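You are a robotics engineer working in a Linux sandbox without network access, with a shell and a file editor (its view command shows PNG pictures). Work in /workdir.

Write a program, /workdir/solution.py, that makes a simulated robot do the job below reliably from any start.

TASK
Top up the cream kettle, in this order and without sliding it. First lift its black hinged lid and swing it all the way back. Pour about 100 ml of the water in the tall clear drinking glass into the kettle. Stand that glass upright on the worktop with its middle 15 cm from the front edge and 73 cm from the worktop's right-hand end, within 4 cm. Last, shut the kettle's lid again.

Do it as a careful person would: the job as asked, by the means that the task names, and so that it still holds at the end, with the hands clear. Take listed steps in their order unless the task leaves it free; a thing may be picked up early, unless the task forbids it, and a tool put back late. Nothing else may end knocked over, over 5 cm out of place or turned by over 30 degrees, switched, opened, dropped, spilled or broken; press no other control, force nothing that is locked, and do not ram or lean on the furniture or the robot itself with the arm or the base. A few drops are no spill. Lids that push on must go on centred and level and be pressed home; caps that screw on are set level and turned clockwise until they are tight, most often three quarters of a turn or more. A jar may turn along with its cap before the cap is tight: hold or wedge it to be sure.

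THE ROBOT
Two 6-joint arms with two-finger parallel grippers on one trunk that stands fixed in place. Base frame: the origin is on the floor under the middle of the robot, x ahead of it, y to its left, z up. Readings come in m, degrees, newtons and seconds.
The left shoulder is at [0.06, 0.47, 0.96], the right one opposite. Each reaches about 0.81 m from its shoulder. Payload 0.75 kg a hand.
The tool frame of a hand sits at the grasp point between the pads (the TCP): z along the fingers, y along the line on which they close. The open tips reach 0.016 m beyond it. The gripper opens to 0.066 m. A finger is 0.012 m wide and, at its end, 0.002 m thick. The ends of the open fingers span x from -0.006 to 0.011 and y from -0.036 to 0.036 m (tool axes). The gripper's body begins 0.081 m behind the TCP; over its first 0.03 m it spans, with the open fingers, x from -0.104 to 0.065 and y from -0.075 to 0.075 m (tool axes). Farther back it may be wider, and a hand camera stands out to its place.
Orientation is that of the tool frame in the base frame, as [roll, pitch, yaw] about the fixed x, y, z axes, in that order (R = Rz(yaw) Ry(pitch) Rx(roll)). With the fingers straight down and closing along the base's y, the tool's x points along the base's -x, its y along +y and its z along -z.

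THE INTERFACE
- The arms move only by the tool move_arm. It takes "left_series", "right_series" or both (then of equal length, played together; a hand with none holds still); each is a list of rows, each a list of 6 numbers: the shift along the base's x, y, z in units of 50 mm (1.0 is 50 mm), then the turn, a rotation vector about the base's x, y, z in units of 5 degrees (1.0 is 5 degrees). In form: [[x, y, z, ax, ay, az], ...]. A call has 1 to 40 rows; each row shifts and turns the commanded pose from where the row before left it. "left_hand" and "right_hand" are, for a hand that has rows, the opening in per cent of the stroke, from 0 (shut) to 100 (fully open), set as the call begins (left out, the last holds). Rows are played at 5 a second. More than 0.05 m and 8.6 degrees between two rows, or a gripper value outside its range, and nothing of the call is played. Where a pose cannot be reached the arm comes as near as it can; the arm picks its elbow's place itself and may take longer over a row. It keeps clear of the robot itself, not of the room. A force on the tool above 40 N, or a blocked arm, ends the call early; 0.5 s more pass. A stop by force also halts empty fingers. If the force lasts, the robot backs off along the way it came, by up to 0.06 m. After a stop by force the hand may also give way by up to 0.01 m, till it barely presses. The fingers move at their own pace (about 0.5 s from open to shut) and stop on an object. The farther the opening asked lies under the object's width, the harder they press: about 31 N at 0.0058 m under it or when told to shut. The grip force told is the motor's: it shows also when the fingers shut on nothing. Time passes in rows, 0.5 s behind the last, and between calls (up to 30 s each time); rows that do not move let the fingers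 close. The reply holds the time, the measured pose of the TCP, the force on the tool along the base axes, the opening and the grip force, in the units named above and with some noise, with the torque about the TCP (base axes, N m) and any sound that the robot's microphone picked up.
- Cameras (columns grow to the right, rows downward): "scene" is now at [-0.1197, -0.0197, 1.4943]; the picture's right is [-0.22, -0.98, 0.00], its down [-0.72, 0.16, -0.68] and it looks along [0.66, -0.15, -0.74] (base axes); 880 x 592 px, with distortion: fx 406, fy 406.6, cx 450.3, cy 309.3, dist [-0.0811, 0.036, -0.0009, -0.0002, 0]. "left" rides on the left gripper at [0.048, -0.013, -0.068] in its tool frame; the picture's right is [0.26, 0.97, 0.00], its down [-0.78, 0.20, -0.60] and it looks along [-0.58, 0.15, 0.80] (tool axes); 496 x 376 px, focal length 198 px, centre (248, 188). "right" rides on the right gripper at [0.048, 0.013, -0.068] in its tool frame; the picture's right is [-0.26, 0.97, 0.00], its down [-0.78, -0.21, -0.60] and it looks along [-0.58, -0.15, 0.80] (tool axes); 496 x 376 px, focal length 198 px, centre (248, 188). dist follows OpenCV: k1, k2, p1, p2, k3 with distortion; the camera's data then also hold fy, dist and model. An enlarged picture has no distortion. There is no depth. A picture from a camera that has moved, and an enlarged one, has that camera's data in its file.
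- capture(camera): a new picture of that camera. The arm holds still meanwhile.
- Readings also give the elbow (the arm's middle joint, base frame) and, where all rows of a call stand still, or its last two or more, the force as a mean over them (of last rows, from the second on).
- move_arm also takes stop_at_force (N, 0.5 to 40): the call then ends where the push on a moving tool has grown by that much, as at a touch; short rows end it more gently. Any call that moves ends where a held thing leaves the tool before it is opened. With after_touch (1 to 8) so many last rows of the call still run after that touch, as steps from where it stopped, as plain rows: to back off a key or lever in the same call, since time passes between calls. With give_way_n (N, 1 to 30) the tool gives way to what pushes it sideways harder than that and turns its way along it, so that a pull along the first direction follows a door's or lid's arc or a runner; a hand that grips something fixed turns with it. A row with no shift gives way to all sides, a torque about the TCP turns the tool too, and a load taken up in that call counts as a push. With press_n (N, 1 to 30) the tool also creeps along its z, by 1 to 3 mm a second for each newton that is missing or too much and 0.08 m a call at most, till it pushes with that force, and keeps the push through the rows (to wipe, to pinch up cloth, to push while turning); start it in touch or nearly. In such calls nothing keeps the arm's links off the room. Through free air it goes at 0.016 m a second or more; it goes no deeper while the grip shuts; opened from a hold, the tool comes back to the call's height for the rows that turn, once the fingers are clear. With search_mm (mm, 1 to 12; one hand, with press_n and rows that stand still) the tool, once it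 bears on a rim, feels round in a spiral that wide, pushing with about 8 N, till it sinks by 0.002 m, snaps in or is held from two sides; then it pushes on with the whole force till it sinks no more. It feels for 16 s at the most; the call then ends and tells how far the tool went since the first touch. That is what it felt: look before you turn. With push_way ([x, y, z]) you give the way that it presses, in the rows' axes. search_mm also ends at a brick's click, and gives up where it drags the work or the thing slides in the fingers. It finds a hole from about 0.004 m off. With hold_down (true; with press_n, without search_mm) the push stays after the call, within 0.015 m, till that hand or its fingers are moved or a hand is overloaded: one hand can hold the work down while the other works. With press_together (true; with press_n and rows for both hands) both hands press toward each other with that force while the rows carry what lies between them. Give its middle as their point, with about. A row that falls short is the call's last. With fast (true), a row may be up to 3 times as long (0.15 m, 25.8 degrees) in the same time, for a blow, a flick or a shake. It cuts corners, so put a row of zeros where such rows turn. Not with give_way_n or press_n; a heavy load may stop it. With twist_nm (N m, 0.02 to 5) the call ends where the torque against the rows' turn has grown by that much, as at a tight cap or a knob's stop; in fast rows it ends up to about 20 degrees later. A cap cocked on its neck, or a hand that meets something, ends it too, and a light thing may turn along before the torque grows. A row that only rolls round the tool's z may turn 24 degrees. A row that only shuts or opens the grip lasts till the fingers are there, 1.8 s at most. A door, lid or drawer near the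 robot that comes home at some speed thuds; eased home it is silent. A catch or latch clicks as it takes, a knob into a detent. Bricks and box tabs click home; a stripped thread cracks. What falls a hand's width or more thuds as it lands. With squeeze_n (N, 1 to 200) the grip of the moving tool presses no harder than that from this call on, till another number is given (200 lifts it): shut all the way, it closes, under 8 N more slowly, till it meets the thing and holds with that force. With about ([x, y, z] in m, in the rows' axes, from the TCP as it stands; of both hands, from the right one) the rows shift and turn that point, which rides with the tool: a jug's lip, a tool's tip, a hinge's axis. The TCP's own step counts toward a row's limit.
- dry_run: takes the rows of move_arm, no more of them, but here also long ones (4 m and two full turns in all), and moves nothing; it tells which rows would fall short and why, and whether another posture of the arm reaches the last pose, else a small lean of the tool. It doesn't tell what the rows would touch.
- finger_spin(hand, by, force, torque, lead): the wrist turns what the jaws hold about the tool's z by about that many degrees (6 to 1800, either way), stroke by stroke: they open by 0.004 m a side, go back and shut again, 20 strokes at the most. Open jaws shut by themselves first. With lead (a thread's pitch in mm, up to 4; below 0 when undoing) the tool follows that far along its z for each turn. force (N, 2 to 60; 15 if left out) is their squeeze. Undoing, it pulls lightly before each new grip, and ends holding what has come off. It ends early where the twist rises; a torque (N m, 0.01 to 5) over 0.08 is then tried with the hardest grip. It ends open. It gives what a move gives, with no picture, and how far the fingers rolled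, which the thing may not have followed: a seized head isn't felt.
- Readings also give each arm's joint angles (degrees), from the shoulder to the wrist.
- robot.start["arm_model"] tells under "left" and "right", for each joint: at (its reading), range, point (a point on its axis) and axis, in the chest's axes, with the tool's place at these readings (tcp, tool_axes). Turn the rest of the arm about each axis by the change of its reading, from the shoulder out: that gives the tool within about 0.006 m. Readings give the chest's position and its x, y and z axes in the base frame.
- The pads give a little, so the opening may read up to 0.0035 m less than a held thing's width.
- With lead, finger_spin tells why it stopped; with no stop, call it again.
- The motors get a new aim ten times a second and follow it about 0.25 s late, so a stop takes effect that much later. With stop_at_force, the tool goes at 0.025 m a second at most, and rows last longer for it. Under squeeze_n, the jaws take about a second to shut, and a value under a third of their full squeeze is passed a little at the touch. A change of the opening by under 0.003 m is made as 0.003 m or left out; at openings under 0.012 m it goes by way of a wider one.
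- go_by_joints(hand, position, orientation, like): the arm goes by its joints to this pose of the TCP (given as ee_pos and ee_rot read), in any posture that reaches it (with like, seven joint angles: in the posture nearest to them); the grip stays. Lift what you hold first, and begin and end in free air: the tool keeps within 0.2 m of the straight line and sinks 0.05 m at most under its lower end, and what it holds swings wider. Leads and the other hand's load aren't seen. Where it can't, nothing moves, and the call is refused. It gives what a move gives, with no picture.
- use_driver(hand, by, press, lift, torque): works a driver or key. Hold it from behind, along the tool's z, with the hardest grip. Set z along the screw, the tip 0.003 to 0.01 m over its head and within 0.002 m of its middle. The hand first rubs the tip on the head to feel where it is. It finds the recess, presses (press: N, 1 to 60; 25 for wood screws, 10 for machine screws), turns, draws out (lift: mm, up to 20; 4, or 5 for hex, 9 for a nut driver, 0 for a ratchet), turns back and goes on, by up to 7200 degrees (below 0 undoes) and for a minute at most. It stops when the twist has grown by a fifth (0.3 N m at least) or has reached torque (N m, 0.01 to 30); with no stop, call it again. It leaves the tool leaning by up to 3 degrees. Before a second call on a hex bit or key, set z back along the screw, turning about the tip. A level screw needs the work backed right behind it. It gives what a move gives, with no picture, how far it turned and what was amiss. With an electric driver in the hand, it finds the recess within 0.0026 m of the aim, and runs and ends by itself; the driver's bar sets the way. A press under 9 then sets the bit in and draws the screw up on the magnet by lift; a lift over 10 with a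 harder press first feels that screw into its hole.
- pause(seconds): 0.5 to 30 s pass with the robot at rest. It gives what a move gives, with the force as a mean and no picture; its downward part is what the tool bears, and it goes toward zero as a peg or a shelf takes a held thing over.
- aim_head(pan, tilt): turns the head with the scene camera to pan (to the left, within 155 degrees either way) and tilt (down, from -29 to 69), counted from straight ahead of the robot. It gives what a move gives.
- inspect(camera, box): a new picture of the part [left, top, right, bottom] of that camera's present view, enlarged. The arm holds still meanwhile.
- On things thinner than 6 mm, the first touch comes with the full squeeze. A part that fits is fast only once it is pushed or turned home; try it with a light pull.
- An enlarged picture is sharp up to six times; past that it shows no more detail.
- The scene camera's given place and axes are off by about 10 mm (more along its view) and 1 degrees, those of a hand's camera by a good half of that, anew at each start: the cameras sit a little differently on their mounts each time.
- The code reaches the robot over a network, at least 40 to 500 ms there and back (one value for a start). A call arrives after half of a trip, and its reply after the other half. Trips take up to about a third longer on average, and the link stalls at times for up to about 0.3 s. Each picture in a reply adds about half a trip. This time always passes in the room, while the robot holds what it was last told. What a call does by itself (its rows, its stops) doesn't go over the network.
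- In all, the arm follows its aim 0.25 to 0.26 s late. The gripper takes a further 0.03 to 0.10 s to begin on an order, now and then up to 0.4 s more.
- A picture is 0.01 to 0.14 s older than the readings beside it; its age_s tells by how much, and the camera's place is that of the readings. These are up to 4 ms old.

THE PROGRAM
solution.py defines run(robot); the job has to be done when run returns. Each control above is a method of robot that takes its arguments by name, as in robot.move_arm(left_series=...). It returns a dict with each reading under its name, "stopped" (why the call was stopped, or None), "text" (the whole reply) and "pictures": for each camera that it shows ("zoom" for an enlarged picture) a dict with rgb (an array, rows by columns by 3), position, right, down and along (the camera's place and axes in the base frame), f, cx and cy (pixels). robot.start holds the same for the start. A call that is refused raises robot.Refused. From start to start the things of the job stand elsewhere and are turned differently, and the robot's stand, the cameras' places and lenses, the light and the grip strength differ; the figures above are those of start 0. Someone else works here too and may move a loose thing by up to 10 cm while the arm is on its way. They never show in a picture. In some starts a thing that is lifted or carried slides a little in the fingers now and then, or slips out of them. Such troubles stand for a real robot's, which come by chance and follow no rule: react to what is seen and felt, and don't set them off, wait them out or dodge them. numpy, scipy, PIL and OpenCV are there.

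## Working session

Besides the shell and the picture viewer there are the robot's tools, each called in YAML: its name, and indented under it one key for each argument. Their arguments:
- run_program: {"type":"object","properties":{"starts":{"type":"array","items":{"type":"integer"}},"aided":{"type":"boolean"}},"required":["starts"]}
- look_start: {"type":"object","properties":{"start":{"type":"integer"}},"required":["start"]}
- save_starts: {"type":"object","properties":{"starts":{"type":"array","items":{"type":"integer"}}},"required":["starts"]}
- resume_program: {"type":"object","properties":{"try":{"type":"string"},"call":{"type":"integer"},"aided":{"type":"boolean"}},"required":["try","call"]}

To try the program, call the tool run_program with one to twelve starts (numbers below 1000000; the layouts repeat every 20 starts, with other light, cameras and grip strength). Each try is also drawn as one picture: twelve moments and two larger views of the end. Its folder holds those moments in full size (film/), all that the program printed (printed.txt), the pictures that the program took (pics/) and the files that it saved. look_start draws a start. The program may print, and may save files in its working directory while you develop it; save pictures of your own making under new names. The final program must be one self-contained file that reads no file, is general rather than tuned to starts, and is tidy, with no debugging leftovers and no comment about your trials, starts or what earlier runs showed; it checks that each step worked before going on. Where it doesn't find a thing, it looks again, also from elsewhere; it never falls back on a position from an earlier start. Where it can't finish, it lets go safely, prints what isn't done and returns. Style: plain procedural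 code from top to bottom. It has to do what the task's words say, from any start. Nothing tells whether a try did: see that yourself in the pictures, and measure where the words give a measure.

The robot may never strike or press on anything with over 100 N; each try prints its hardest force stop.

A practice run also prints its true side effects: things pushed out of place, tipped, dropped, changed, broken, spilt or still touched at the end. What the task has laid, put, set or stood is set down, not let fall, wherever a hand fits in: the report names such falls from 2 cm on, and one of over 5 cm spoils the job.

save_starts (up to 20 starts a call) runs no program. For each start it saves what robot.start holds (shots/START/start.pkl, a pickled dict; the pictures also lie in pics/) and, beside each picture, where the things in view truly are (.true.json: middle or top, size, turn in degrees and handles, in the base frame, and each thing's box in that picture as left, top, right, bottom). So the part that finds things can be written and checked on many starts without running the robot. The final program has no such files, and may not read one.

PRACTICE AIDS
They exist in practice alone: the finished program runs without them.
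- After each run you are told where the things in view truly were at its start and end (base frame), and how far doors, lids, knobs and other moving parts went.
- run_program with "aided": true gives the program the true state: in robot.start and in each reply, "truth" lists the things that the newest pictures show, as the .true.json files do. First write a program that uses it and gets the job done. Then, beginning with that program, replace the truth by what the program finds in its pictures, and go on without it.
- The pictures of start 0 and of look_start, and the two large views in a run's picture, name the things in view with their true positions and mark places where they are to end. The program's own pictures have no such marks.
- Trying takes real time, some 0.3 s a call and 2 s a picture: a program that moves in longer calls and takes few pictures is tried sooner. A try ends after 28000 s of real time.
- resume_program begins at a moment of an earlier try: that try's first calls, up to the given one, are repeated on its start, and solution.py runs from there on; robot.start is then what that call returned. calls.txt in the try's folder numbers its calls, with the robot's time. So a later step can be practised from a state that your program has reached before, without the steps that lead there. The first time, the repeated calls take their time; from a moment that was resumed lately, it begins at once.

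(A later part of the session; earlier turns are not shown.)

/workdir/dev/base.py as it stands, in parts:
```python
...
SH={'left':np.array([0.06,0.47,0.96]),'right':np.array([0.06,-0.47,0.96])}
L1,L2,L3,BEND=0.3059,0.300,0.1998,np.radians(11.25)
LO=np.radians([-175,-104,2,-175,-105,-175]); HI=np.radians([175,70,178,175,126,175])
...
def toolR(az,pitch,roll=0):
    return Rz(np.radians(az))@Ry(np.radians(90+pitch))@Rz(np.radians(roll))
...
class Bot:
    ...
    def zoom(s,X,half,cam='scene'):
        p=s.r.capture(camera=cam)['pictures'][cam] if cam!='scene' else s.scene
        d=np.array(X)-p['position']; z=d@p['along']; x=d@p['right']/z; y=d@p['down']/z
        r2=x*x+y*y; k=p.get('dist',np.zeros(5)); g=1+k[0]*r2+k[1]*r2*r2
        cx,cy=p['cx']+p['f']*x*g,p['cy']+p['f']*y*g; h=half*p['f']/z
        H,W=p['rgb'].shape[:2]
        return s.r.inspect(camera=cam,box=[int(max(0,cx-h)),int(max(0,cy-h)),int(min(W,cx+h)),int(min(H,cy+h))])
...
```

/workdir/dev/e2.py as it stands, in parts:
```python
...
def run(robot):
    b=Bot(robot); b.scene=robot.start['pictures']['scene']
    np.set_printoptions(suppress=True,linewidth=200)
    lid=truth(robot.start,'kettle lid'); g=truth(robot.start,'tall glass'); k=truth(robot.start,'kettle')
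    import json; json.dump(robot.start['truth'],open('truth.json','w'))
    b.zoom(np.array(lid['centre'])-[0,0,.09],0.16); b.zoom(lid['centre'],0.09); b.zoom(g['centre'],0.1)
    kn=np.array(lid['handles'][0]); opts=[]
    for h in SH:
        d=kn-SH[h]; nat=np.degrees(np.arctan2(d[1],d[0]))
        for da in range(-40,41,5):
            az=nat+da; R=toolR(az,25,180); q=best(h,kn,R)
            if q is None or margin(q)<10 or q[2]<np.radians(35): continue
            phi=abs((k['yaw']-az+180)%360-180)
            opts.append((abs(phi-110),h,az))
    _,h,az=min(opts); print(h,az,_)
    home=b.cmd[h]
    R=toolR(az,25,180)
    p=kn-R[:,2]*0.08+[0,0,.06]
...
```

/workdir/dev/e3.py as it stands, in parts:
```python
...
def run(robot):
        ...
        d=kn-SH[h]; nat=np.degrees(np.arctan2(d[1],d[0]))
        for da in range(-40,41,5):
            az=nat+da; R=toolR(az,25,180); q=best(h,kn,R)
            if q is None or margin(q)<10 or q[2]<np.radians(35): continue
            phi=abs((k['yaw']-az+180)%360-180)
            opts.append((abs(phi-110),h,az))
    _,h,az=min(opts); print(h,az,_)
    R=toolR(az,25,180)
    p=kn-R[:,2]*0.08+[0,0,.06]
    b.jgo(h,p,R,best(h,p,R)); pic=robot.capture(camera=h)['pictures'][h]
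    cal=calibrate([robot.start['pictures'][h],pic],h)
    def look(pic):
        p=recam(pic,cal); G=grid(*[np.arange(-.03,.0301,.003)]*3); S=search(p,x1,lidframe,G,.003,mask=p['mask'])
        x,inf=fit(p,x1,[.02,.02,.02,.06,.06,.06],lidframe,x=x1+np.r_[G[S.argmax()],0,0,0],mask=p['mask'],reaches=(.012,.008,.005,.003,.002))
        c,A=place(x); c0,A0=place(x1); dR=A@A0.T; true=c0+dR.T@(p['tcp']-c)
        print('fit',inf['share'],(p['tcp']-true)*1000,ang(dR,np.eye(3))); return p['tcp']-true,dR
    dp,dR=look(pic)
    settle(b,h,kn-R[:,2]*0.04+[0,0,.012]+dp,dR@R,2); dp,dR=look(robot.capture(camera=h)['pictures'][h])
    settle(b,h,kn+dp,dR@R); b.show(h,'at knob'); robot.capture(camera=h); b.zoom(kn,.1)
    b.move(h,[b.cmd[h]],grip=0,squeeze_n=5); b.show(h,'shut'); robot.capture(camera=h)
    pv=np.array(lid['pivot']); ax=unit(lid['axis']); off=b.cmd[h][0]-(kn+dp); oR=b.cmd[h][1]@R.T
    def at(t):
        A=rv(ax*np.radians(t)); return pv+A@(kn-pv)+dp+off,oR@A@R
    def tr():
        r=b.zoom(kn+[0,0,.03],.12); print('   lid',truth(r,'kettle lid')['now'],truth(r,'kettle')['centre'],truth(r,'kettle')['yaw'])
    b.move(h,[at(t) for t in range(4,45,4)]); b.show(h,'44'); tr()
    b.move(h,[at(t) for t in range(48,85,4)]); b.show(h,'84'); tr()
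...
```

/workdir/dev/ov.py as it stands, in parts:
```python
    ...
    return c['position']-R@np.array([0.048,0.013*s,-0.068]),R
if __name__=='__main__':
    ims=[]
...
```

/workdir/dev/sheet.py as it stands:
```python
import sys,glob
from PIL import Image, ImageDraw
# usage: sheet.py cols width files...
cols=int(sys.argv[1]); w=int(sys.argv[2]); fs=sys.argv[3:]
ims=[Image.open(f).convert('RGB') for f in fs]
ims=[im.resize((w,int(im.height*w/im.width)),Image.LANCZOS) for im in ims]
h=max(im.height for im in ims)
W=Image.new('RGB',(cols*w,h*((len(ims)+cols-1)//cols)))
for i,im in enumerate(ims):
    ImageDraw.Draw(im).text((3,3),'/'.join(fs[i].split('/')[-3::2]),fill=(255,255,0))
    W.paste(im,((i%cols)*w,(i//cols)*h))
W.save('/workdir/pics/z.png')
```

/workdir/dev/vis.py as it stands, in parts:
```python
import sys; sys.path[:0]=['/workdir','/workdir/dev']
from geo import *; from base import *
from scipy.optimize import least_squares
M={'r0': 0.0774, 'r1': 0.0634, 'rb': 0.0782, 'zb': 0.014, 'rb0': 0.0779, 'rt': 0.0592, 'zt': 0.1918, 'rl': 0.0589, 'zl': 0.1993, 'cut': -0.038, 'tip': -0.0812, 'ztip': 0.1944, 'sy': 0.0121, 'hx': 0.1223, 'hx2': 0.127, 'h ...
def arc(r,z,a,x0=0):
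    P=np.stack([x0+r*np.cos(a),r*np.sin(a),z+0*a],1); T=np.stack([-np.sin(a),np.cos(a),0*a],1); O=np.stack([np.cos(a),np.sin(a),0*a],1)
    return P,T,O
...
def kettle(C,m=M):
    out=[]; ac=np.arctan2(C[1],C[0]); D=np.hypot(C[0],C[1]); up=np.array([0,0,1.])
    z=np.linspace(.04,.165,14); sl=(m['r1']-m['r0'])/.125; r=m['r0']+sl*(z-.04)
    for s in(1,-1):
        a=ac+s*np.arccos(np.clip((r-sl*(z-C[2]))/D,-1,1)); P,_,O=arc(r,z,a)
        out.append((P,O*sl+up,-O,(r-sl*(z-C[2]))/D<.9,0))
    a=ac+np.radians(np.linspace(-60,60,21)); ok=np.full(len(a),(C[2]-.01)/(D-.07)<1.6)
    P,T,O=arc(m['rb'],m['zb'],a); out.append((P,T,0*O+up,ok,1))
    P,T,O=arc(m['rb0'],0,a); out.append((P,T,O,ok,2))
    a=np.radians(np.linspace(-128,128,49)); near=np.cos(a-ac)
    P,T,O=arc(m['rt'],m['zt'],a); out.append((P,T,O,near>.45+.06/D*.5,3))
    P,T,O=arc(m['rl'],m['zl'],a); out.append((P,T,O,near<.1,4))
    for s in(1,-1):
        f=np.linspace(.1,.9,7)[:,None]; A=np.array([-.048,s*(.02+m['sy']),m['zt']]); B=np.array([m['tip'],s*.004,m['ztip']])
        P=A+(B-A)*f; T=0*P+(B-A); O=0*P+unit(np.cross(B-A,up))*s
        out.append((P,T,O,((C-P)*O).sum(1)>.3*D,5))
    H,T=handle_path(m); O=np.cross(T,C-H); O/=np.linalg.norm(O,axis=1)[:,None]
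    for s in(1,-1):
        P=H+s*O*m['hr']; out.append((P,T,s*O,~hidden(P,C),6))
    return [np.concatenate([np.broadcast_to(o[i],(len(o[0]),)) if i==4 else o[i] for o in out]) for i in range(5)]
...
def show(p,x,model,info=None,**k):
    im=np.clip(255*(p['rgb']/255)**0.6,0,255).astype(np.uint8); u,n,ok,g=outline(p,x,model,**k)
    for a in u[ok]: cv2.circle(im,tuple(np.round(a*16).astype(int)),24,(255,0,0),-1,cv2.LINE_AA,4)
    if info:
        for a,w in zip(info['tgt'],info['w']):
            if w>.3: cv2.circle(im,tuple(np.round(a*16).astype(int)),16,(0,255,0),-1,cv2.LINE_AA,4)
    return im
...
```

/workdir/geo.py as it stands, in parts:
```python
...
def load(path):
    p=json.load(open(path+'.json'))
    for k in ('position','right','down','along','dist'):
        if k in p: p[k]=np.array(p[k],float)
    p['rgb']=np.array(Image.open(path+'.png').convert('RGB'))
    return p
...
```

run_program:
  starts: [1]
  aided: true

```text
start 1: the program ran to its end; ended at 39 s after 27 calls; force stops 0; side effects: none; picture: runs/006_start1/film.png
truly, at the start (base frame, m): kettle lid middle [0.432, -0.031, 1.109], turned to -0.0 degrees (shut 0.0, open 82.0); tall glass middle [0.346, -0.356, 0.985], turned 45.0 degrees; kettle middle [0.441, -0.058, 1.008], turned -70.0 degrees; deep worktop top [0.62, 0.12, 0.91], turned -90.0 degrees; dirty teaspoon middle [0.55, 0.34, 0.917], turned -78.0 degrees; dirty cereal bowl middle [0.652, 0.482, 0.95], turned -90.0 degrees; kettle switch middle [0.358, -0.113, 0.932], turned to -0.0 degrees (shut 0.0, open 14.0); dirty side plate middle [0.655, 0.485, 0.92], turned -50.0 degrees; dish towel middle [0.645, -0.372, 0.914], its own corners [[0.511, -0.21, 0.913], [0.521, -0.544, 0.913], [0.779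, -0.533, 0.913], [0.767, -0.199, 0.914]], 99% lying open; cutlery drawer middle [0.443, 0.534, 0.748], slid to 0.0 (shut 0.0, open 0.4); dirty mug middle [0.665, 0.325, 0.957], turned -140.0 degrees
truly, at the end (base frame, m): kettle lid middle [0.431, -0.029, 1.109], turned to -0.0 degrees (shut 0.0, open 82.0); tall glass middle [0.346, -0.356, 0.985], turned 45.0 degrees; kettle middle [0.44, -0.056, 1.008], turned -71.0 degrees; deep worktop top [0.62, 0.12, 0.91], turned -90.0 degrees; kettle switch middle [0.357, -0.11, 0.932], turned to 0.0 degrees (shut 0.0, open 14.0); tea mug middle [0.665, -0.01, 0.957], turned 140.0 degrees; milk jug middle [0.685, 0.145, 0.96], turned -110.0 degrees; dirty teaspoon middle [0.55, 0.34, 0.917], turned -78.0 degrees; dirty cereal bowl middle [0.652, 0.482, 0.95], turned -90.0 degrees; dirty side plate middle [0.655, 0.485, 0.92], turned -50.0 degrees; cutlery drawer middle [0.443, 0.534, 0.748], slid to 0.0 (shut 0.0, open 0.4); dirty mug middle [0.665, 0.325, 0.957], turned -140.0 degrees
truly, parts that move: kettle lid turns from 0 (shut) to 82 (open) degrees: -0 at the start, -0 to 19.2 on the way, -0 at the end; kettle switch turns from 0 (shut) to 14 (open) degrees: -0 at the start, -0 to -0 on the way, 0 at the end; cutlery drawer slides from 0 (shut) to 400 (open) mm: 0 at the start, 0 to 0 on the way, 0 at the end; tea drawer slides from 0 (shut) to 400 (open) mm: 0 at the start, 0 to 0 on the way, 0 at the end
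right 41.12537194019972 1.1253719401997273
fit 0.9523809523809523 [-0.5186  7.5396  2.3487] [0.7829 1.4651 0.1393]
fit 0.3793103448275862 [-3.4663  5.8537 -0.2049] [ 1.1803  0.1269 -0.0053]
at knob t 10.4 p [ 0.4229 -0.0096  1.1305] err mm [ -0.6  -1.3 -12.6] deg [-1.   1.  -0.1] q [  56.   10.   86.  -37.   23. -138.] F [-7.8, -13.9, -5.2] w 0.0661 0.1 []
shut t 15.7 p [ 0.4261 -0.0109  1.1333] err mm [ 2.6 -2.6 -9.8] deg [-0.9  0.8 -0.4] q [  56.   10.   86.  -37.   23. -138.] F [-3.3, -8.8, 0.2] w 0.0203 5.3 []
44 t 18.3 p [ 0.4313 -0.0178  1.1537] err mm [ -4.8  25.2 -34.6] deg [-16.   -3.8  -0. ] q [  51.    7.   94.  -16.    1. -136.] F [10.9, 20.6, 4.4] w 0.0196 3.4 []
   lid 17.4 [0.44, -0.056, 1.008] -71.0
84 t 19.8 p [ 0.4318 -0.0192  1.1557] err mm [-22.2  73.2 -40.8] deg [-52.1 -16.8  -0.8] q [  50.    7.   94.  -15.    0. -135.] F [10.8, 19.4, 5.3] w 0.0196 3.8 []
   lid 19.2 [0.44, -0.056, 1.008] -71.0
open t 21.6 p [ 0.4344 -0.0219  1.1555] err mm [-19.6  70.5 -41. ] deg [-52.  -16.6  -1.1] q [  50.    7.   94.  -15.    0. -135.] F [8.1, 12.8, 0.4] w 0.0466 0.1 ['heard: click']
   lid -0.0 [0.44, -0.056, 1.008] -71.0
   lid -0.0 [0.44, -0.056, 1.008] -71.0
shut t 29.6 p [ 0.4342 -0.0233  1.1548] err mm [-19.8  69.1 -41.7] deg [-52.4 -16.9  -1.1] q [  50.    6.   95.  -15.    0. -135.] F [8.3, 12.0, 2.9] w 0.0 22.3 []
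56 t 31.7 p [0.4181 0.0056 1.1655] err mm [-23.1  62.7 -29.1] deg [-50.8 -17.6  -1.6] q [  58.   11.   79.  -33.   27. -140.] F [-7.8, -17.4, -7.6] w 0.0 22.0 []
   lid -0.0 [0.44, -0.056, 1.008] -71.0
open t 35.0 p [0.4195 0.0052 1.1666] err mm [-21.7  62.3 -28. ] deg [-51.1 -17.8  -2. ] q [  58.   11.   79.  -34.   27. -139.] F [-0.1, 0.3, 0.1] w 0.0661 0.0 []
   lid -0.0 [0.44, -0.056, 1.008] -71.0
   lid -0.0 [0.44, -0.056, 1.008] -71.0
```

```bash
cd /workdir && python3 dev/sheet.py 3 600 $(ls runs/006_start1/pics/*.png | sed -n '5,10p')
```

```text
(no output)
```

View /workdir/pics/z.png

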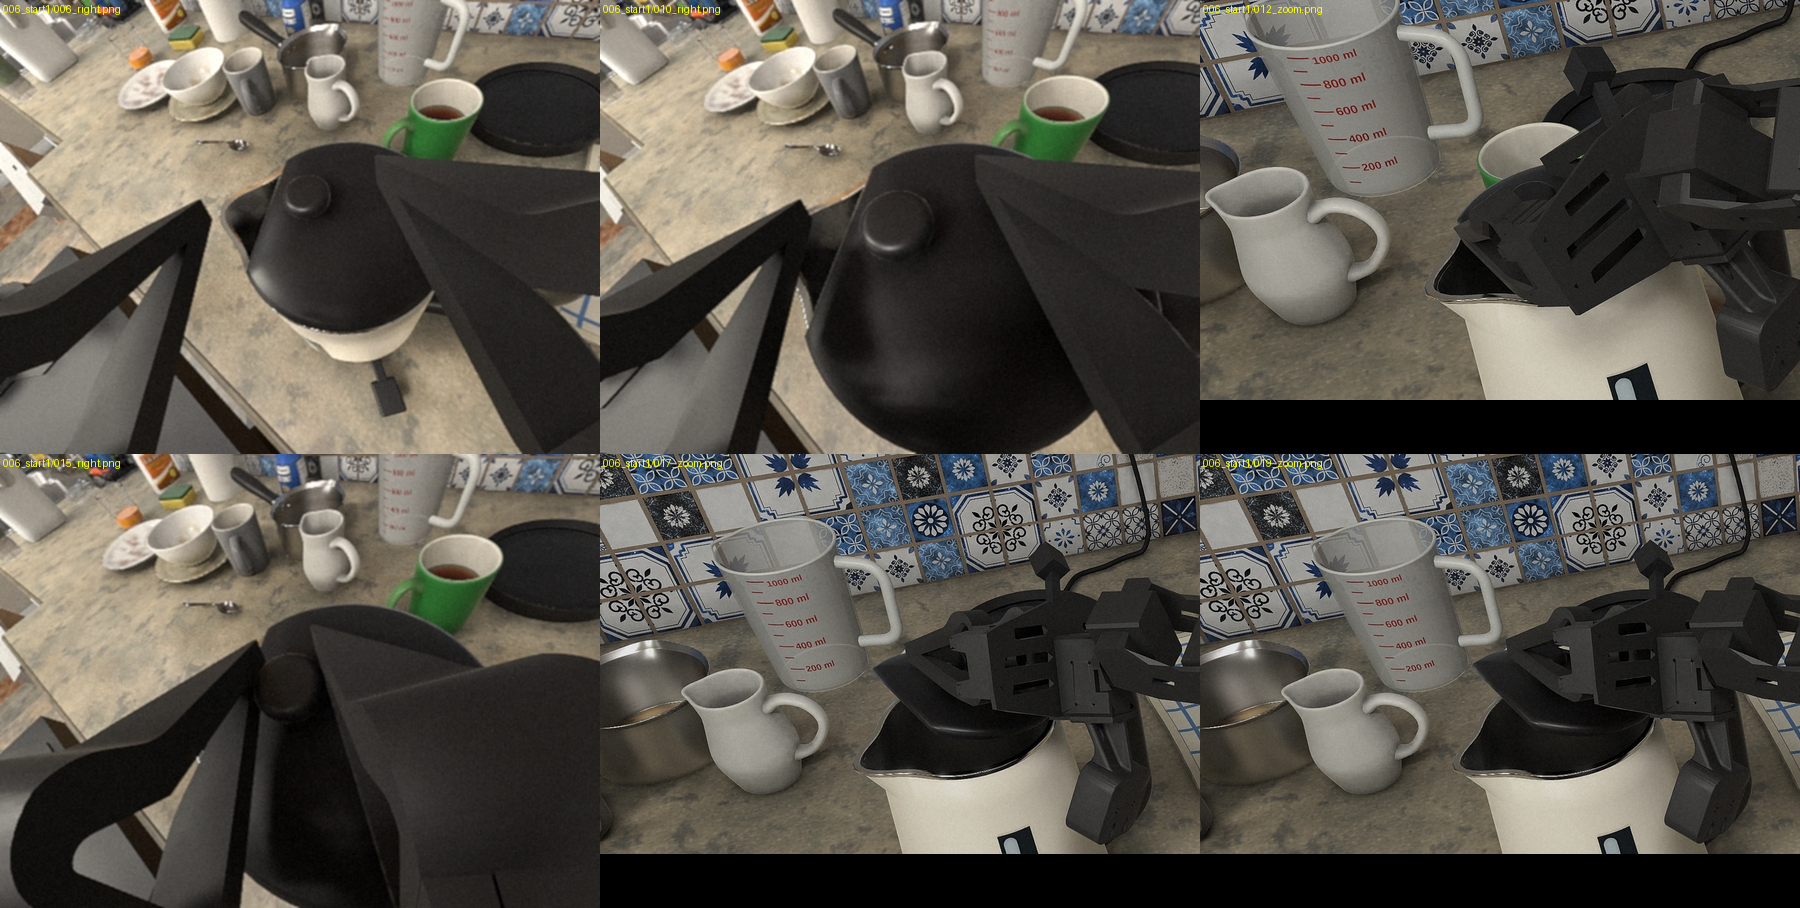

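```bash
cd /workdir
cat > dev/plan.py <<'EOF'
import sys; sys.path[:0]=['/workdir','/workdir/dev']
from geo import *; from base import *
def rots(axis,a):
    return Rot.from_rotvec(np.radians(np.asarray(a,float))[...,None].reshape(-1,1)*np.asarray(axis,float)).as_matrix().reshape(np.shape(a)+(3,3))
def bik(hand,p,R):
    """batch ik; p[...,3],R[...,3,3] -> q[2,...,6] (deg), elbow, wrist, slack"""
    m=-1 if hand=='left' else 1
    wr=p-R[...,2]*L3; w=wr-SH[hand]; d0=np.linalg.norm(w,axis=-1); d=np.clip(d0,.03,L1+L2-1e-4)
    q1=np.arctan2(w[...,1],w[...,0])
    a=np.arctan2(np.hypot(w[...,0],w[...,1]),w[...,2])-np.arccos(np.clip((L1**2+d*d-L2**2)/(2*L1*d),-1,1))
    b=np.pi-np.arccos((L1**2+L2**2-d*d)/(2*L1*L2))
    el=SH[hand]+L1*np.stack([np.sin(a)*np.cos(q1),np.sin(a)*np.sin(q1),np.cos(a)],-1)
    W=np.swapaxes(rots([0,0,1],np.degrees(q1))@rots([0,1,0],np.degrees(a+b)),-1,-2)@R
    q=[np.stack([m*q1,a-BEND,b+BEND,m*np.arctan2(s*W[...,1,2],s*W[...,0,2]),s*np.arccos(np.clip(W[...,2,2],-1,1)),m*np.arctan2(s*W[...,2,1],-s*W[...,2,0])],-1) for s in(1,-1)]
    return np.degrees(q),el,wr,L1+L2-d0
def path_ease(hand,p,R):
    """p[N,T,3]; returns ease[2,N] (deg margin) """
    q,el,wr,slack=bik(hand,p,R)
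    q=np.degrees(np.unwrap(np.radians(q),axis=-2))
    lim=np.minimum(q-np.degrees(LO),np.degrees(HI)-q).min(-1)
    e=np.minimum(np.minimum(lim,(np.abs(q[...,4])-10)*1.5),slack*1000).min(-1)
    return e,q,el,wr
def hand_balls(w):
    B=[]
    for s in(1,-1):
        for x,y,z,r in((-.001,.001,.013,.003),(.007,.001,.013,.003),(-.003,.003,0,.004),(.009,.003,0,.004),(-.006,.005,-.015,.005),(.012,.005,-.015,.005),(-.011,.008,-.03,.007),(.017,.008,-.03,.007),(-.016,.012,-.05,.011),(.024,.012,-.05,.011),(-.012,.012,-.07,.013),(.02,.012,-.07,.013)):
            B.append((x,s*(w/2+y),z,r))
    B+=[(x,y,-.096,.019) for x in(-.018,.018) for y in(-.06,-.03,0,.03,.06)]
    B+=[(-.087,0,-.116,.031),(-.05,0,-.125,.022),(.052,0,-.072,.022),(0,0,-.145,.04),(0,0,-.2,.045)]
    return np.array(B)
def seg(P,a,b):
    a=np.array(a,float); d=np.array(b)-a; t=np.clip((P-a)@d/(d@d),0,1)
    return np.linalg.norm(P-a-t[...,None]*d,axis=-1)
def corner(a,b): return np.hypot(np.maximum(a,0),np.maximum(b,0))+np.minimum(np.maximum(a,b),0)
PIV=np.array([.0585,0,.199]); KNOB=np.array([-.016,0,.222])
def d_body(P):
    d=corner(np.hypot(P[...,0],P[...,1])-(.082-.112*P[...,2]),P[...,2]-.196)
    for a,b,r in(([-.05,0,.18],[-.074,0,.188],.011),([.06,0,.177],[.113,0,.179],.012),([.123,0,.168],[.127,0,.05],.013),([.04,-.07,.022],[.055,-.1,.022],.018)):
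        d=np.minimum(d,seg(P,a,b)-r)
    return d
def d_lid(P,t,knob=True):
    t=np.radians(t); x,z=P[...,0]-PIV[0],P[...,2]-PIV[2]; y=P[...,1]
    u=x*np.cos(t)-z*np.sin(t)+PIV[0]; v=x*np.sin(t)+z*np.cos(t); rho=np.hypot(u,y)
    d=corner(np.maximum(rho-.059,-.038-u),np.maximum(-.003-v,v-.009+.006*np.minimum(rho/.059,1)**2))
    return np.minimum(d,np.sqrt((u-KNOB[0])**2+y*y+(v-.02)**2)-.012) if knob else d
def body_points(p,R,el,wr,w):
    B=hand_balls(w); P=p[...,None,:]+np.einsum('...ij,kj->...ki',R,B[:,:3])
    f=np.array([.2,.4,.6,.8])[:,None]; F=wr[...,None,:]*(1-f)+el[...,None,:]*f
    return np.concatenate([P,F],-2),np.r_[B[:,3],[.04]*4]
def layouts():
    for s in range(20):
        T=json.load(open(f'/workdir/shots/{s}/pics/000_scene.true.json'))['things']; g=lambda n:[t for t in T if t['name']==n][0]
        top=g('deep worktop')['top']
        yield s,np.r_[g('kettle lid')['centre'][:2],.91],g('kettle')['yaw'],np.r_[g('tall glass')['centre'][:2],.91],np.array([top[0]-.23,top[1]+.03,.91])
def grid(*axes):
    return np.stack(np.meshgrid(*axes,indexing='ij'),-1).reshape(-1,len(axes))
def lid_options(h,c,yaw,follow=(1,),spin=(0,),bank=(0,),T=np.linspace(0,84,8),rolls=(180,)):
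    d=c-SH[h]; nat=np.degrees(np.arctan2(d[1],d[0])); K=rots([0,0,1],yaw); ax=K[:,1]
    G=grid(nat+np.arange(-70,71,7.),np.arange(15,66,7.),np.array([r+b for r in rolls for b in bank]),follow,spin)
    R0=rots([0,0,1],G[:,0])@rots([0,1,0],90+G[:,1])@rots([0,0,1],G[:,2])
    R=rots(ax,G[:,3:4]*T)@rots([0,0,1],G[:,4:5]*T/84)@R0[:,None]
    p=np.broadcast_to(c+(PIV+rots([0,1,0],T)@(KNOB-PIV))@K.T,R.shape[:-1])
    e,q,el,wr=path_ease(h,p,R); ok=e.max(0)>0
    P,r=body_points(p[ok],R[ok],el[ok],wr[ok],.021); P=(P-c)@K
    cl=np.full(len(G),-1.); cl[ok]=np.minimum(d_body(P)-r-.004,d_lid(P,T[:,None],False)-r).min((1,2))
    return G,e.max(0),cl*1000
if __name__=='__main__':
    for s,c,yaw,g,goal in layouts():
        out=[]
        for kw in(dict(),dict(rolls=(0,)),dict(follow=(1,.75,.5,.25,0),bank=(-20,0,20))):
            b=[]
            for h in SH:
                G,e,cl=lid_options(h,c,yaw,**kw); sc=np.minimum(e,20)+np.minimum(cl-3,0)*8-(1-G[:,3])*5; i=sc.argmax(); b.append((sc[i],h[0],G[i].round(1).tolist(),round(e[i]),round(cl[i])))
            out.append(max(b)[1:] if max(b)[0]>-5 else '---')
        print(s,c[:2],yaw,*out)
EOF
time python3 dev/plan.py
```

```text
0 [ 0.438 -0.089] 68.0 ('l', [-27.9, 15.0, 180.0, 1.0, 0.0], 17, 5) --- ('l', [-27.9, 15.0, 180.0, 1.0, 0.0], 17, 5)
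1 [ 0.432 -0.031] -70.0 ('r', [-13.3, 15.0, 180.0, 1.0, 0.0], 30, 7) ('r', [-13.3, 15.0, 0.0, 1.0, 0.0], 30, 0) ('r', [-13.3, 15.0, 160.0, 1.0, 0.0], 30, 4)
2 [0.423 0.02 ] -24.0 ('r', [67.5, 22.0, 180.0, 1.0, 0.0], 21, 5) ('r', [74.5, 22.0, 0.0, 1.0, 0.0], 33, 0) ('r', [67.5, 22.0, 160.0, 1.0, 0.0], 21, 3)
3 [ 0.498 -0.052] -165.0 ('r', [71.7, 15.0, 180.0, 1.0, 0.0], 39, 4) --- ('r', [71.7, 15.0, 180.0, 1.0, 0.0], 39, 4)
4 [ 0.361 -0.028] 27.0 ('l', [-93.9, 15.0, 180.0, 1.0, 0.0], 39, 4) ('l', [-23.9, 15.0, 0.0, 1.0, 0.0], 29, 1) ('l', [-93.9, 15.0, 180.0, 1.0, 0.0], 39, 4)
5 [ 0.454 -0.046] -107.0 ('r', [-15.9, 15.0, 180.0, 1.0, 0.0], 25, 5) ('r', [-8.9, 22.0, 0.0, 1.0, 0.0], 27, 0) ('r', [-15.9, 15.0, 180.0, 1.0, 0.0], 25, 5)
6 [ 0.473 -0.065] 21.0 ('l', [-80.3, 15.0, 180.0, 1.0, 0.0], 13, 5) --- ('l', [-80.3, 15.0, 180.0, 1.0, 0.0], 13, 5)
7 [ 0.325 -0.091] 92.0 ('l', [-29.7, 15.0, 180.0, 1.0, 0.0], 42, 4) --- ('r', [-8.0, 22.0, 200.0, 1.0, 0.0], 23, 3)
8 [ 0.407 -0.102] 20.0 ('l', [-100.8, 15.0, 180.0, 1.0, 0.0], 21, 4) --- ('l', [-100.8, 15.0, 180.0, 1.0, 0.0], 21, 4)
9 [ 0.352 -0.121] 19.0 ('l', [-105.7, 15.0, 180.0, 1.0, 0.0], 27, 4) ('l', [-77.7, 22.0, 0.0, 1.0, 0.0], 26, 0) ('l', [-105.7, 15.0, 180.0, 1.0, 0.0], 27, 4)
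10 [ 0.39  -0.022] 133.0 ('r', [11.6, 15.0, 180.0, 1.0, 0.0], 42, 4) ('r', [81.6, 15.0, 0.0, 1.0, 0.0], 35, 1) ('r', [11.6, 15.0, 180.0, 1.0, 0.0], 42, 4)
11 [0.429 0.046] -104.0 ('r', [12.4, 15.0, 180.0, 1.0, 0.0], 34, 4) --- ('r', [12.4, 15.0, 180.0, 1.0, 0.0], 34, 4)
12 [ 0.486 -0.086] 79.0 ('l', [-31.5, 15.0, 180.0, 1.0, 0.0], 18, 4) --- ('l', [-31.5, 15.0, 180.0, 1.0, 0.0], 18, 4)
13 [0.451 0.044] -156.0 ('r', [80.7, 15.0, 180.0, 1.0, 0.0], 39, 4) ('l', [-110.5, 15.0, 0.0, 1.0, 0.0], 21, 1) ('r', [80.7, 15.0, 180.0, 1.0, 0.0], 39, 4)
14 [ 0.47 -0.05] 96.0 ('l', [-23.7, 15.0, 180.0, 1.0, 0.0], 37, 4) --- ('l', [-23.7, 15.0, 180.0, 1.0, 0.0], 37, 4)
15 [ 0.529 -0.014] 104.0 ('l', [-17.9, 15.0, 180.0, 1.0, 0.0], 33, 4) --- ('l', [-17.9, 15.0, 180.0, 1.0, 0.0], 33, 4)
16 [ 0.538 -0.007] -142.0 ('l', [-72.9, 15.0, 180.0, 1.0, 0.0], 25, 6) ('l', [-44.9, 22.0, 0.0, 1.0, 0.0], 20, 0) ('l', [-72.9, 15.0, 160.0, 1.0, 0.0], 25, 3)
17 [ 0.551 -0.072] 135.0 ('r', [11.0, 15.0, 180.0, 1.0, 0.0], 41, 4) ('r', [81.0, 15.0, 0.0, 1.0, 0.0], 17, 0) ('r', [11.0, 15.0, 180.0, 1.0, 0.0], 41, 4)
18 [ 0.368 -0.029] 68.0 ('l', [-37.3, 15.0, 180.0, 1.0, 0.0], 20, 5) --- ('l', [-37.3, 15.0, 180.0, 1.0, 0.0], 20, 5)
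19 [ 0.453 -0.033] -95.0 ('r', [-8.0, 15.0, 180.0, 1.0, 0.0], 35, 5) --- ('r', [-8.0, 15.0, 180.0, 1.0, 0.0], 35, 5)
real	0m5.934s
user	0m5.216s
sys	0m0.547s
```

```bash
cd /workdir
python3 - <<'EOF'
s=open('dev/vis.py').read()
old=s[s.index("    a=np.radians(np.linspace(-128,128,49))"):s.index("    for s in(1,-1):\n        f=np.linspace(.1,.9,7)")]
new='''    a=np.radians(np.linspace(-128,128,49))
    for R,z,rho,g in((m['rt'],m['zt'],m['pt'],3),(m['rl'],m['zl'],m['pl'],4)):
        P,T,O=arc(R,z,a); N=np.cross(T,C-P); N/=np.linalg.norm(N,axis=1)[:,None]; facing=-N[:,2]
        out.append((P+rho*N,T,N,facing>.3 if g==3 else facing<.05,g))
'''
s=s.replace(old,new).replace("'rt': 0.0592, 'zt': 0.1918, 'rl': 0.0589, 'zl': 0.1993","'rt': 0.058, 'zt': 0.1935,'pt':.002, 'rl': 0.0565, 'zl': 0.1975,'pl':.003")
open('dev/vis.py','w').write(s)
EOF
cat > dev/mk.sh <<'EOF'
#!/bin/bash
cd /workdir
(cat dev/base.py; grep -v '^import sys' geo.py; grep -v -e '^import sys' -e '^from geo' dev/vis.py; sed '/^if __name__/,$d' dev/plan.py | grep -v -e '^import sys' -e '^from geo' ; cat dev/$1.py) > solution.py
EOF
python3 - <<'EOF'
s=open('/workdir/dev/e3.py').read()
old=s[s.index("    for h in SH:\n        d=kn"):s.index("    p=kn-R[:,2]*0.08")]
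new='''    import json; json.dump(robot.start['truth'],open('truth.json','w'))
    for h in SH:
        G,e,cl=lid_options(h,x1[:3]-[0,0,.2],k['yaw']); sc=np.minimum(e,25)+np.minimum(cl-4,0)*8-abs(G[:,1]-24)*.5; i=sc.argmax(); opts.append((sc[i],h,G[i]))
    _,h,g=max(opts); print(h,g,_)
    R=toolR(*g[:3])
'''
s=s.replace(old,new).replace("dp,dR=look(robot.capture(camera=h)['pictures'][h])","dp,dR=look(robot.capture(camera=h)['pictures'][h]); robot.inspect(camera=h,box=[150,90,350,250])")
s=s.replace("b.show(h,'at knob'); robot.capture(camera=h); b.zoom(kn,.1)","b.show(h,'at knob'); look(robot.capture(camera=h)['pictures'][h]); robot.inspect(camera=h,box=[150,90,350,250])")
s=s.replace("kn-R[:,2]*0.04+[0,0,.012]","kn-R[:,2]*0.04+[0,0,.025]")
open('/workdir/dev/e3.py','w').write(s)
EOF
dev/mk.sh e3
```

```text
(no output)
```

run_program:
  starts: [10,2]
  aided: true

```text
start 10: the program ran to its end; ended at 43 s after 28 calls; force stops 0; side effects: none; picture: runs/007_start10/film.png
truly, at the start (base frame, m): kettle lid middle [0.39, -0.022, 1.109], turned to -0.0 degrees (shut 0.0, open 82.0); tall glass middle [0.356, -0.307, 0.985], turned -4.0 degrees; kettle middle [0.372, -0.001, 1.008], turned 133.0 degrees; deep worktop top [0.62, 0.17, 0.91], turned -90.0 degrees; dirty teaspoon middle [0.55, 0.39, 0.917], turned -78.0 degrees; dirty cereal bowl middle [0.652, 0.532, 0.95], turned -90.0 degrees; dirty side plate middle [0.655, 0.535, 0.92], turned -50.0 degrees; dirty mug middle [0.665, 0.375, 0.957], turned -140.0 degrees; dish towel middle [0.645, -0.322, 0.914], its own corners [[0.511, -0.16, 0.913], [0.521, -0.494, 0.913], [0.779, -0.483, 0.913], [0.767, -0.149, 0.914]], 99% lying open; cutlery drawer middle [0.443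, 0.584, 0.748], slid to 0.0 (shut 0.0, open 0.4)
truly, at the end (base frame, m): kettle lid middle [0.391, -0.023, 1.109], turned to -0.0 degrees (shut 0.0, open 82.0); tall glass middle [0.356, -0.307, 0.985], turned -4.0 degrees; kettle middle [0.373, -0.002, 1.008], turned 132.0 degrees; deep worktop top [0.62, 0.17, 0.91], turned -90.0 degrees; kettle switch middle [0.429, 0.08, 0.932], turned to 0.0 degrees (shut 0.0, open 14.0); dirty teaspoon middle [0.55, 0.39, 0.917], turned -78.0 degrees; tea mug middle [0.665, 0.04, 0.957], turned 140.0 degrees; dirty cereal bowl middle [0.652, 0.532, 0.95], turned -90.0 degrees; dirty side plate middle [0.655, 0.535, 0.92], turned -50.0 degrees; dirty mug middle [0.665, 0.375, 0.957], turned -140.0 degrees; milk jug middle [0.685, 0.195, 0.96], turned -110.0 degrees; cutlery drawer middle [0.443, 0.584, 0.748], slid to 0.0 (shut 0.0, open 0.4)
truly, parts that move: kettle lid turns from 0 (shut) to 82 (open) degrees: -0 at the start, -0 to 82 on the way, -0 at the end; cutlery drawer slides from 0 (shut) to 400 (open) mm: 0 at the start, 0 to 0 on the way, 0 at the end; kettle switch turns from 0 (shut) to 14 (open) degrees: -0 at the start, -0 to -0 on the way, 0 at the end; tea drawer slides from 0 (shut) to 400 (open) mm: 0 at the start, 0 to 0 on the way, 0 at the end
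right [ 11.6244  22.     180.       1.       0.    ] 24.0
fit 0.8850574712643678 [-1.288   1.6596  6.3101] [ 0.422  -0.1008  0.3833]
fit 0.8636363636363636 [-1.6305  2.4892  5.9864] [ 0.1305 -0.1123  0.7693]
at knob t 10.6 p [ 0.4007 -0.0292  1.135 ] err mm [ 0.   2.  -7.6] deg [-0.4  0.7 -0.3] q [ 68.  14.  80. -67.  56. -99.] F [0.8, 6.2, 4.4] w 0.066 0.0 []
fit 0.21052631578947367 [-10.297  -10.8774 -17.0723] [ 0.008  -0.4629 -0.1768]
shut t 16.0 p [ 0.4004 -0.0287  1.134 ] err mm [-0.3  2.5 -8.6] deg [-0.9  0.6  0.1] q [  68.   14.   81.  -67.   56. -100.] F [-0.9, -1.1, 2.8] w 0.0201 6.7 []
44 t 19.5 p [ 0.3775 -0.0039  1.1783] err mm [ 1.8  0.1 -9.5] deg [-0.6  1.2 -0.2] q [  75.   21.   79.  -97.   69. -115.] F [-3.8, -18.8, -3.5] w 0.0201 6.8 []
   lid 42.3 [0.373, -0.002, 1.008] 132.0
84 t 22.8 p [0.3424 0.0356 1.1891] err mm [ 2.2  0.9 -6.8] deg [0.3 1.4 0.3] q [  77.   26.   83. -125.   74. -130.] F [0.1, -1.2, 5.4] w 0.0201 6.6 []
   lid 82.0 [0.373, -0.002, 1.008] 131.0
open t 26.1 p [0.3424 0.0355 1.189 ] err mm [ 2.2  0.8 -6.9] deg [0.2 1.3 0.3] q [  77.   26.   83. -125.   74. -130.] F [1.1, 0.2, -0.2] w 0.0459 0.0 []
   lid 82.0 [0.373, -0.002, 1.008] 131.0
   lid 82.0 [0.373, -0.002, 1.008] 131.0
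shut t 33.7 p [0.3423 0.0355 1.1892] err mm [ 2.1  0.8 -6.7] deg [0.3 1.3 0.3] q [  77.   26.   83. -125.   74. -130.] F [1.5, 2.7, 1.2] w 0.0201 5.2 []
56 t 35.9 p [0.3664 0.0089 1.1862] err mm [ 0.8  1.9 -7.9] deg [-1.6 -0.5 -0.5] q [  76.   24.   79. -107.   72. -120.] F [-2.4, -2.6, 1.1] w 0.0201 5.9 []
   lid 54.8 [0.373, -0.002, 1.008] 132.0
open t 38.2 p [0.3668 0.0096 1.1831] err mm [  1.2   2.6 -11. ] deg [-1.   0.7 -0.2] q [  76.   23.   79. -106.   72. -120.] F [-0.1, 1.1, 0.6] w 0.066 0.2 ['heard: click']
   lid -0.0 [0.373, -0.002, 1.008] 132.0
   lid -0.0 [0.373, -0.002, 1.008] 132.0

start 2: the program ran to its end; ended at 36 s after 26 calls; force stops 0; side effects: none; picture: runs/007_start2/film.png
truly, at the start (base frame, m): kettle lid middle [0.423, 0.02, 1.109], turned to -0.0 degrees (shut 0.0, open 82.0); tall glass middle [0.411, -0.327, 0.985], turned -132.0 degrees; kettle middle [0.449, 0.008, 1.008], turned -24.0 degrees; deep worktop top [0.62, 0.17, 0.91], turned -90.0 degrees; dirty teaspoon middle [0.55, 0.39, 0.917], turned -78.0 degrees; dirty cereal bowl middle [0.652, 0.532, 0.95], turned -90.0 degrees; dirty side plate middle [0.655, 0.535, 0.92], turned -50.0 degrees; dirty mug middle [0.665, 0.375, 0.957], turned -140.0 degrees; dish towel middle [0.645, -0.322, 0.914], its own corners [[0.511, -0.16, 0.913], [0.521, -0.494, 0.913], [0.779, -0.483, 0.913], [0.767, -0.149, 0.914]], 99% lying open; cutlery drawer middle [0.443, 0.584, 0.748], slid to 0.0 (shut 0.0, open 0.4)
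truly, at the end (base frame, m): kettle lid middle [0.424, 0.02, 1.109], turned to -0.0 degrees (shut 0.0, open 82.0); tall glass middle [0.411, -0.327, 0.985], turned -132.0 degrees; kettle middle [0.45, 0.009, 1.008], turned -22.0 degrees; deep worktop top [0.62, 0.17, 0.91], turned -90.0 degrees; kettle switch middle [0.437, -0.09, 0.932], turned to 0.0 degrees (shut 0.0, open 14.0); tea mug middle [0.665, 0.04, 0.957], turned 140.0 degrees; dirty teaspoon middle [0.55, 0.39, 0.917], turned -78.0 degrees; milk jug middle [0.685, 0.195, 0.96], turned -110.0 degrees; dirty cereal bowl middle [0.652, 0.532, 0.95], turned -90.0 degrees; dirty side plate middle [0.655, 0.535, 0.92], turned -50.0 degrees; dirty mug middle [0.665, 0.375, 0.957], turned -140.0 degrees; cutlery drawer middle [0.443, 0.584, 0.748], slid to 0.0 (shut 0.0, open 0.4); kettle base middle [0.81, -0.07, 0.921], turned -90.0 degrees
truly, parts that move: kettle lid turns from 0 (shut) to 82 (open) degrees: -0 at the start, -0 to 82 on the way, -0 at the end; cutlery drawer slides from 0 (shut) to 400 (open) mm: 0 at the start, 0 to 0 on the way, 0 at the end; kettle switch turns from 0 (shut) to 14 (open) degrees: -0 at the start, -0 to -0 on the way, 0 at the end; tea drawer slides from 0 (shut) to 400 (open) mm: 0 at the start, 0 to 0 on the way, 0 at the end
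right [ 74.4683  22.     180.       1.       0.    ] 24.0
fit 0.95 [-1.2685  2.8331  6.7356] [-0.9918  2.4732  0.8296]
fit 0.9347826086956522 [-0.9974 -0.3771  5.3576] [0.0767 2.6576 0.7116]
at knob t 7.5 p [0.4068 0.026  1.1368] err mm [  2.   -2.  -10.6] deg [-1.2  0.7  0.4] q [ 46.  16.  78.  54.  35. 121.] F [-10.2, -12.2, -3.2] w 0.066 0.0 []
fit 0.3559322033898305 [ -8.4273 -10.5302  15.9345] [-1.1556  0.1027 -0.0005]
shut t 12.6 p [0.4098 0.0262 1.1381] err mm [ 5.  -1.8 -9.3] deg [-0.8  0.3 -0.3] q [ 46.  16.  78.  54.  34. 121.] F [2.6, -2.1, 3.1] w 0.0206 6.4 []
44 t 15.7 p [0.4399 0.0133 1.1815] err mm [  1.3   0.1 -11.1] deg [-1.4  0.3 -0.2] q [ 38.  23.  66.  76.  52. 146.] F [-16.2, -13.3, -5.6] w 0.0204 6.8 []
   lid 39.9 [0.447, 0.01, 1.008] -24.0
84 t 18.9 p [ 0.4869 -0.0067  1.1926] err mm [ 0.2  1.2 -8.2] deg [-1.   0.1  0.1] q [ 32.  30.  63.  98.  58. 166.] F [-8.8, -4.6, 1.6] w 0.0204 5.4 []
   lid 77.1 [0.449, 0.01, 1.008] -23.0
open t 20.6 p [ 0.4876 -0.0065  1.1923] err mm [ 0.9  1.4 -8.5] deg [-0.7  0.4  0.2] q [ 32.  30.  63.  99.  58. 166.] F [-6.7, -2.9, 1.9] w 0.0463 0.1 []
   lid 82.0 [0.449, 0.01, 1.008] -23.0
   lid 82.0 [0.449, 0.01, 1.008] -23.0
shut t 27.3 p [ 0.4879 -0.0068  1.1914] err mm [ 1.2  1.1 -9.4] deg [-0.8  0.4  0.2] q [ 32.  30.  63.  99.  58. 166.] F [-8.7, -4.0, 0.9] w 0.0199 5.1 []
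56 t 29.4 p [0.4575 0.0098 1.1871] err mm [  5.2   2.6 -11.8] deg [-0.2  1.1  0.4] q [ 35.  26.  63.  84.  55. 152.] F [8.9, 4.0, 5.9] w 0.0199 5.0 []
   lid 53.8 [0.451, 0.01, 1.008] -22.0
open t 31.5 p [0.4566 0.0103 1.1872] err mm [  4.3   3.1 -11.7] deg [-0.3  0.8  0.4] q [ 35.  26.  63.  84.  55. 152.] F [-0.4, -0.3, 0.7] w 0.066 0.0 ['heard: click']
   lid -0.0 [0.45, 0.009, 1.008] -22.0
   lid -0.0 [0.45, 0.009, 1.008] -22.0
```

```bash
cd /workdir
ls runs/007_start10/pics/*.png | sed 's/.*\///' | tr '\n' ' '; python3 dev/sheet.py 3 600 $(ls runs/007_start10/pics/*.png | sed -n '6p;8p;12p')  $(ls runs/007_start2/pics/*.png | sed -n '6p;8p;12p')
```

```text
000_left.png 000_right.png 000_scene.png 002_right.png 006_right.png 007_zoom.png 011_right.png 013_zoom.png 016_right.png 018_zoom.png 021_zoom.png 023_zoom.png 026_zoom.png 030_zoom.png 032_zoom.png 035_zoom.png 
```

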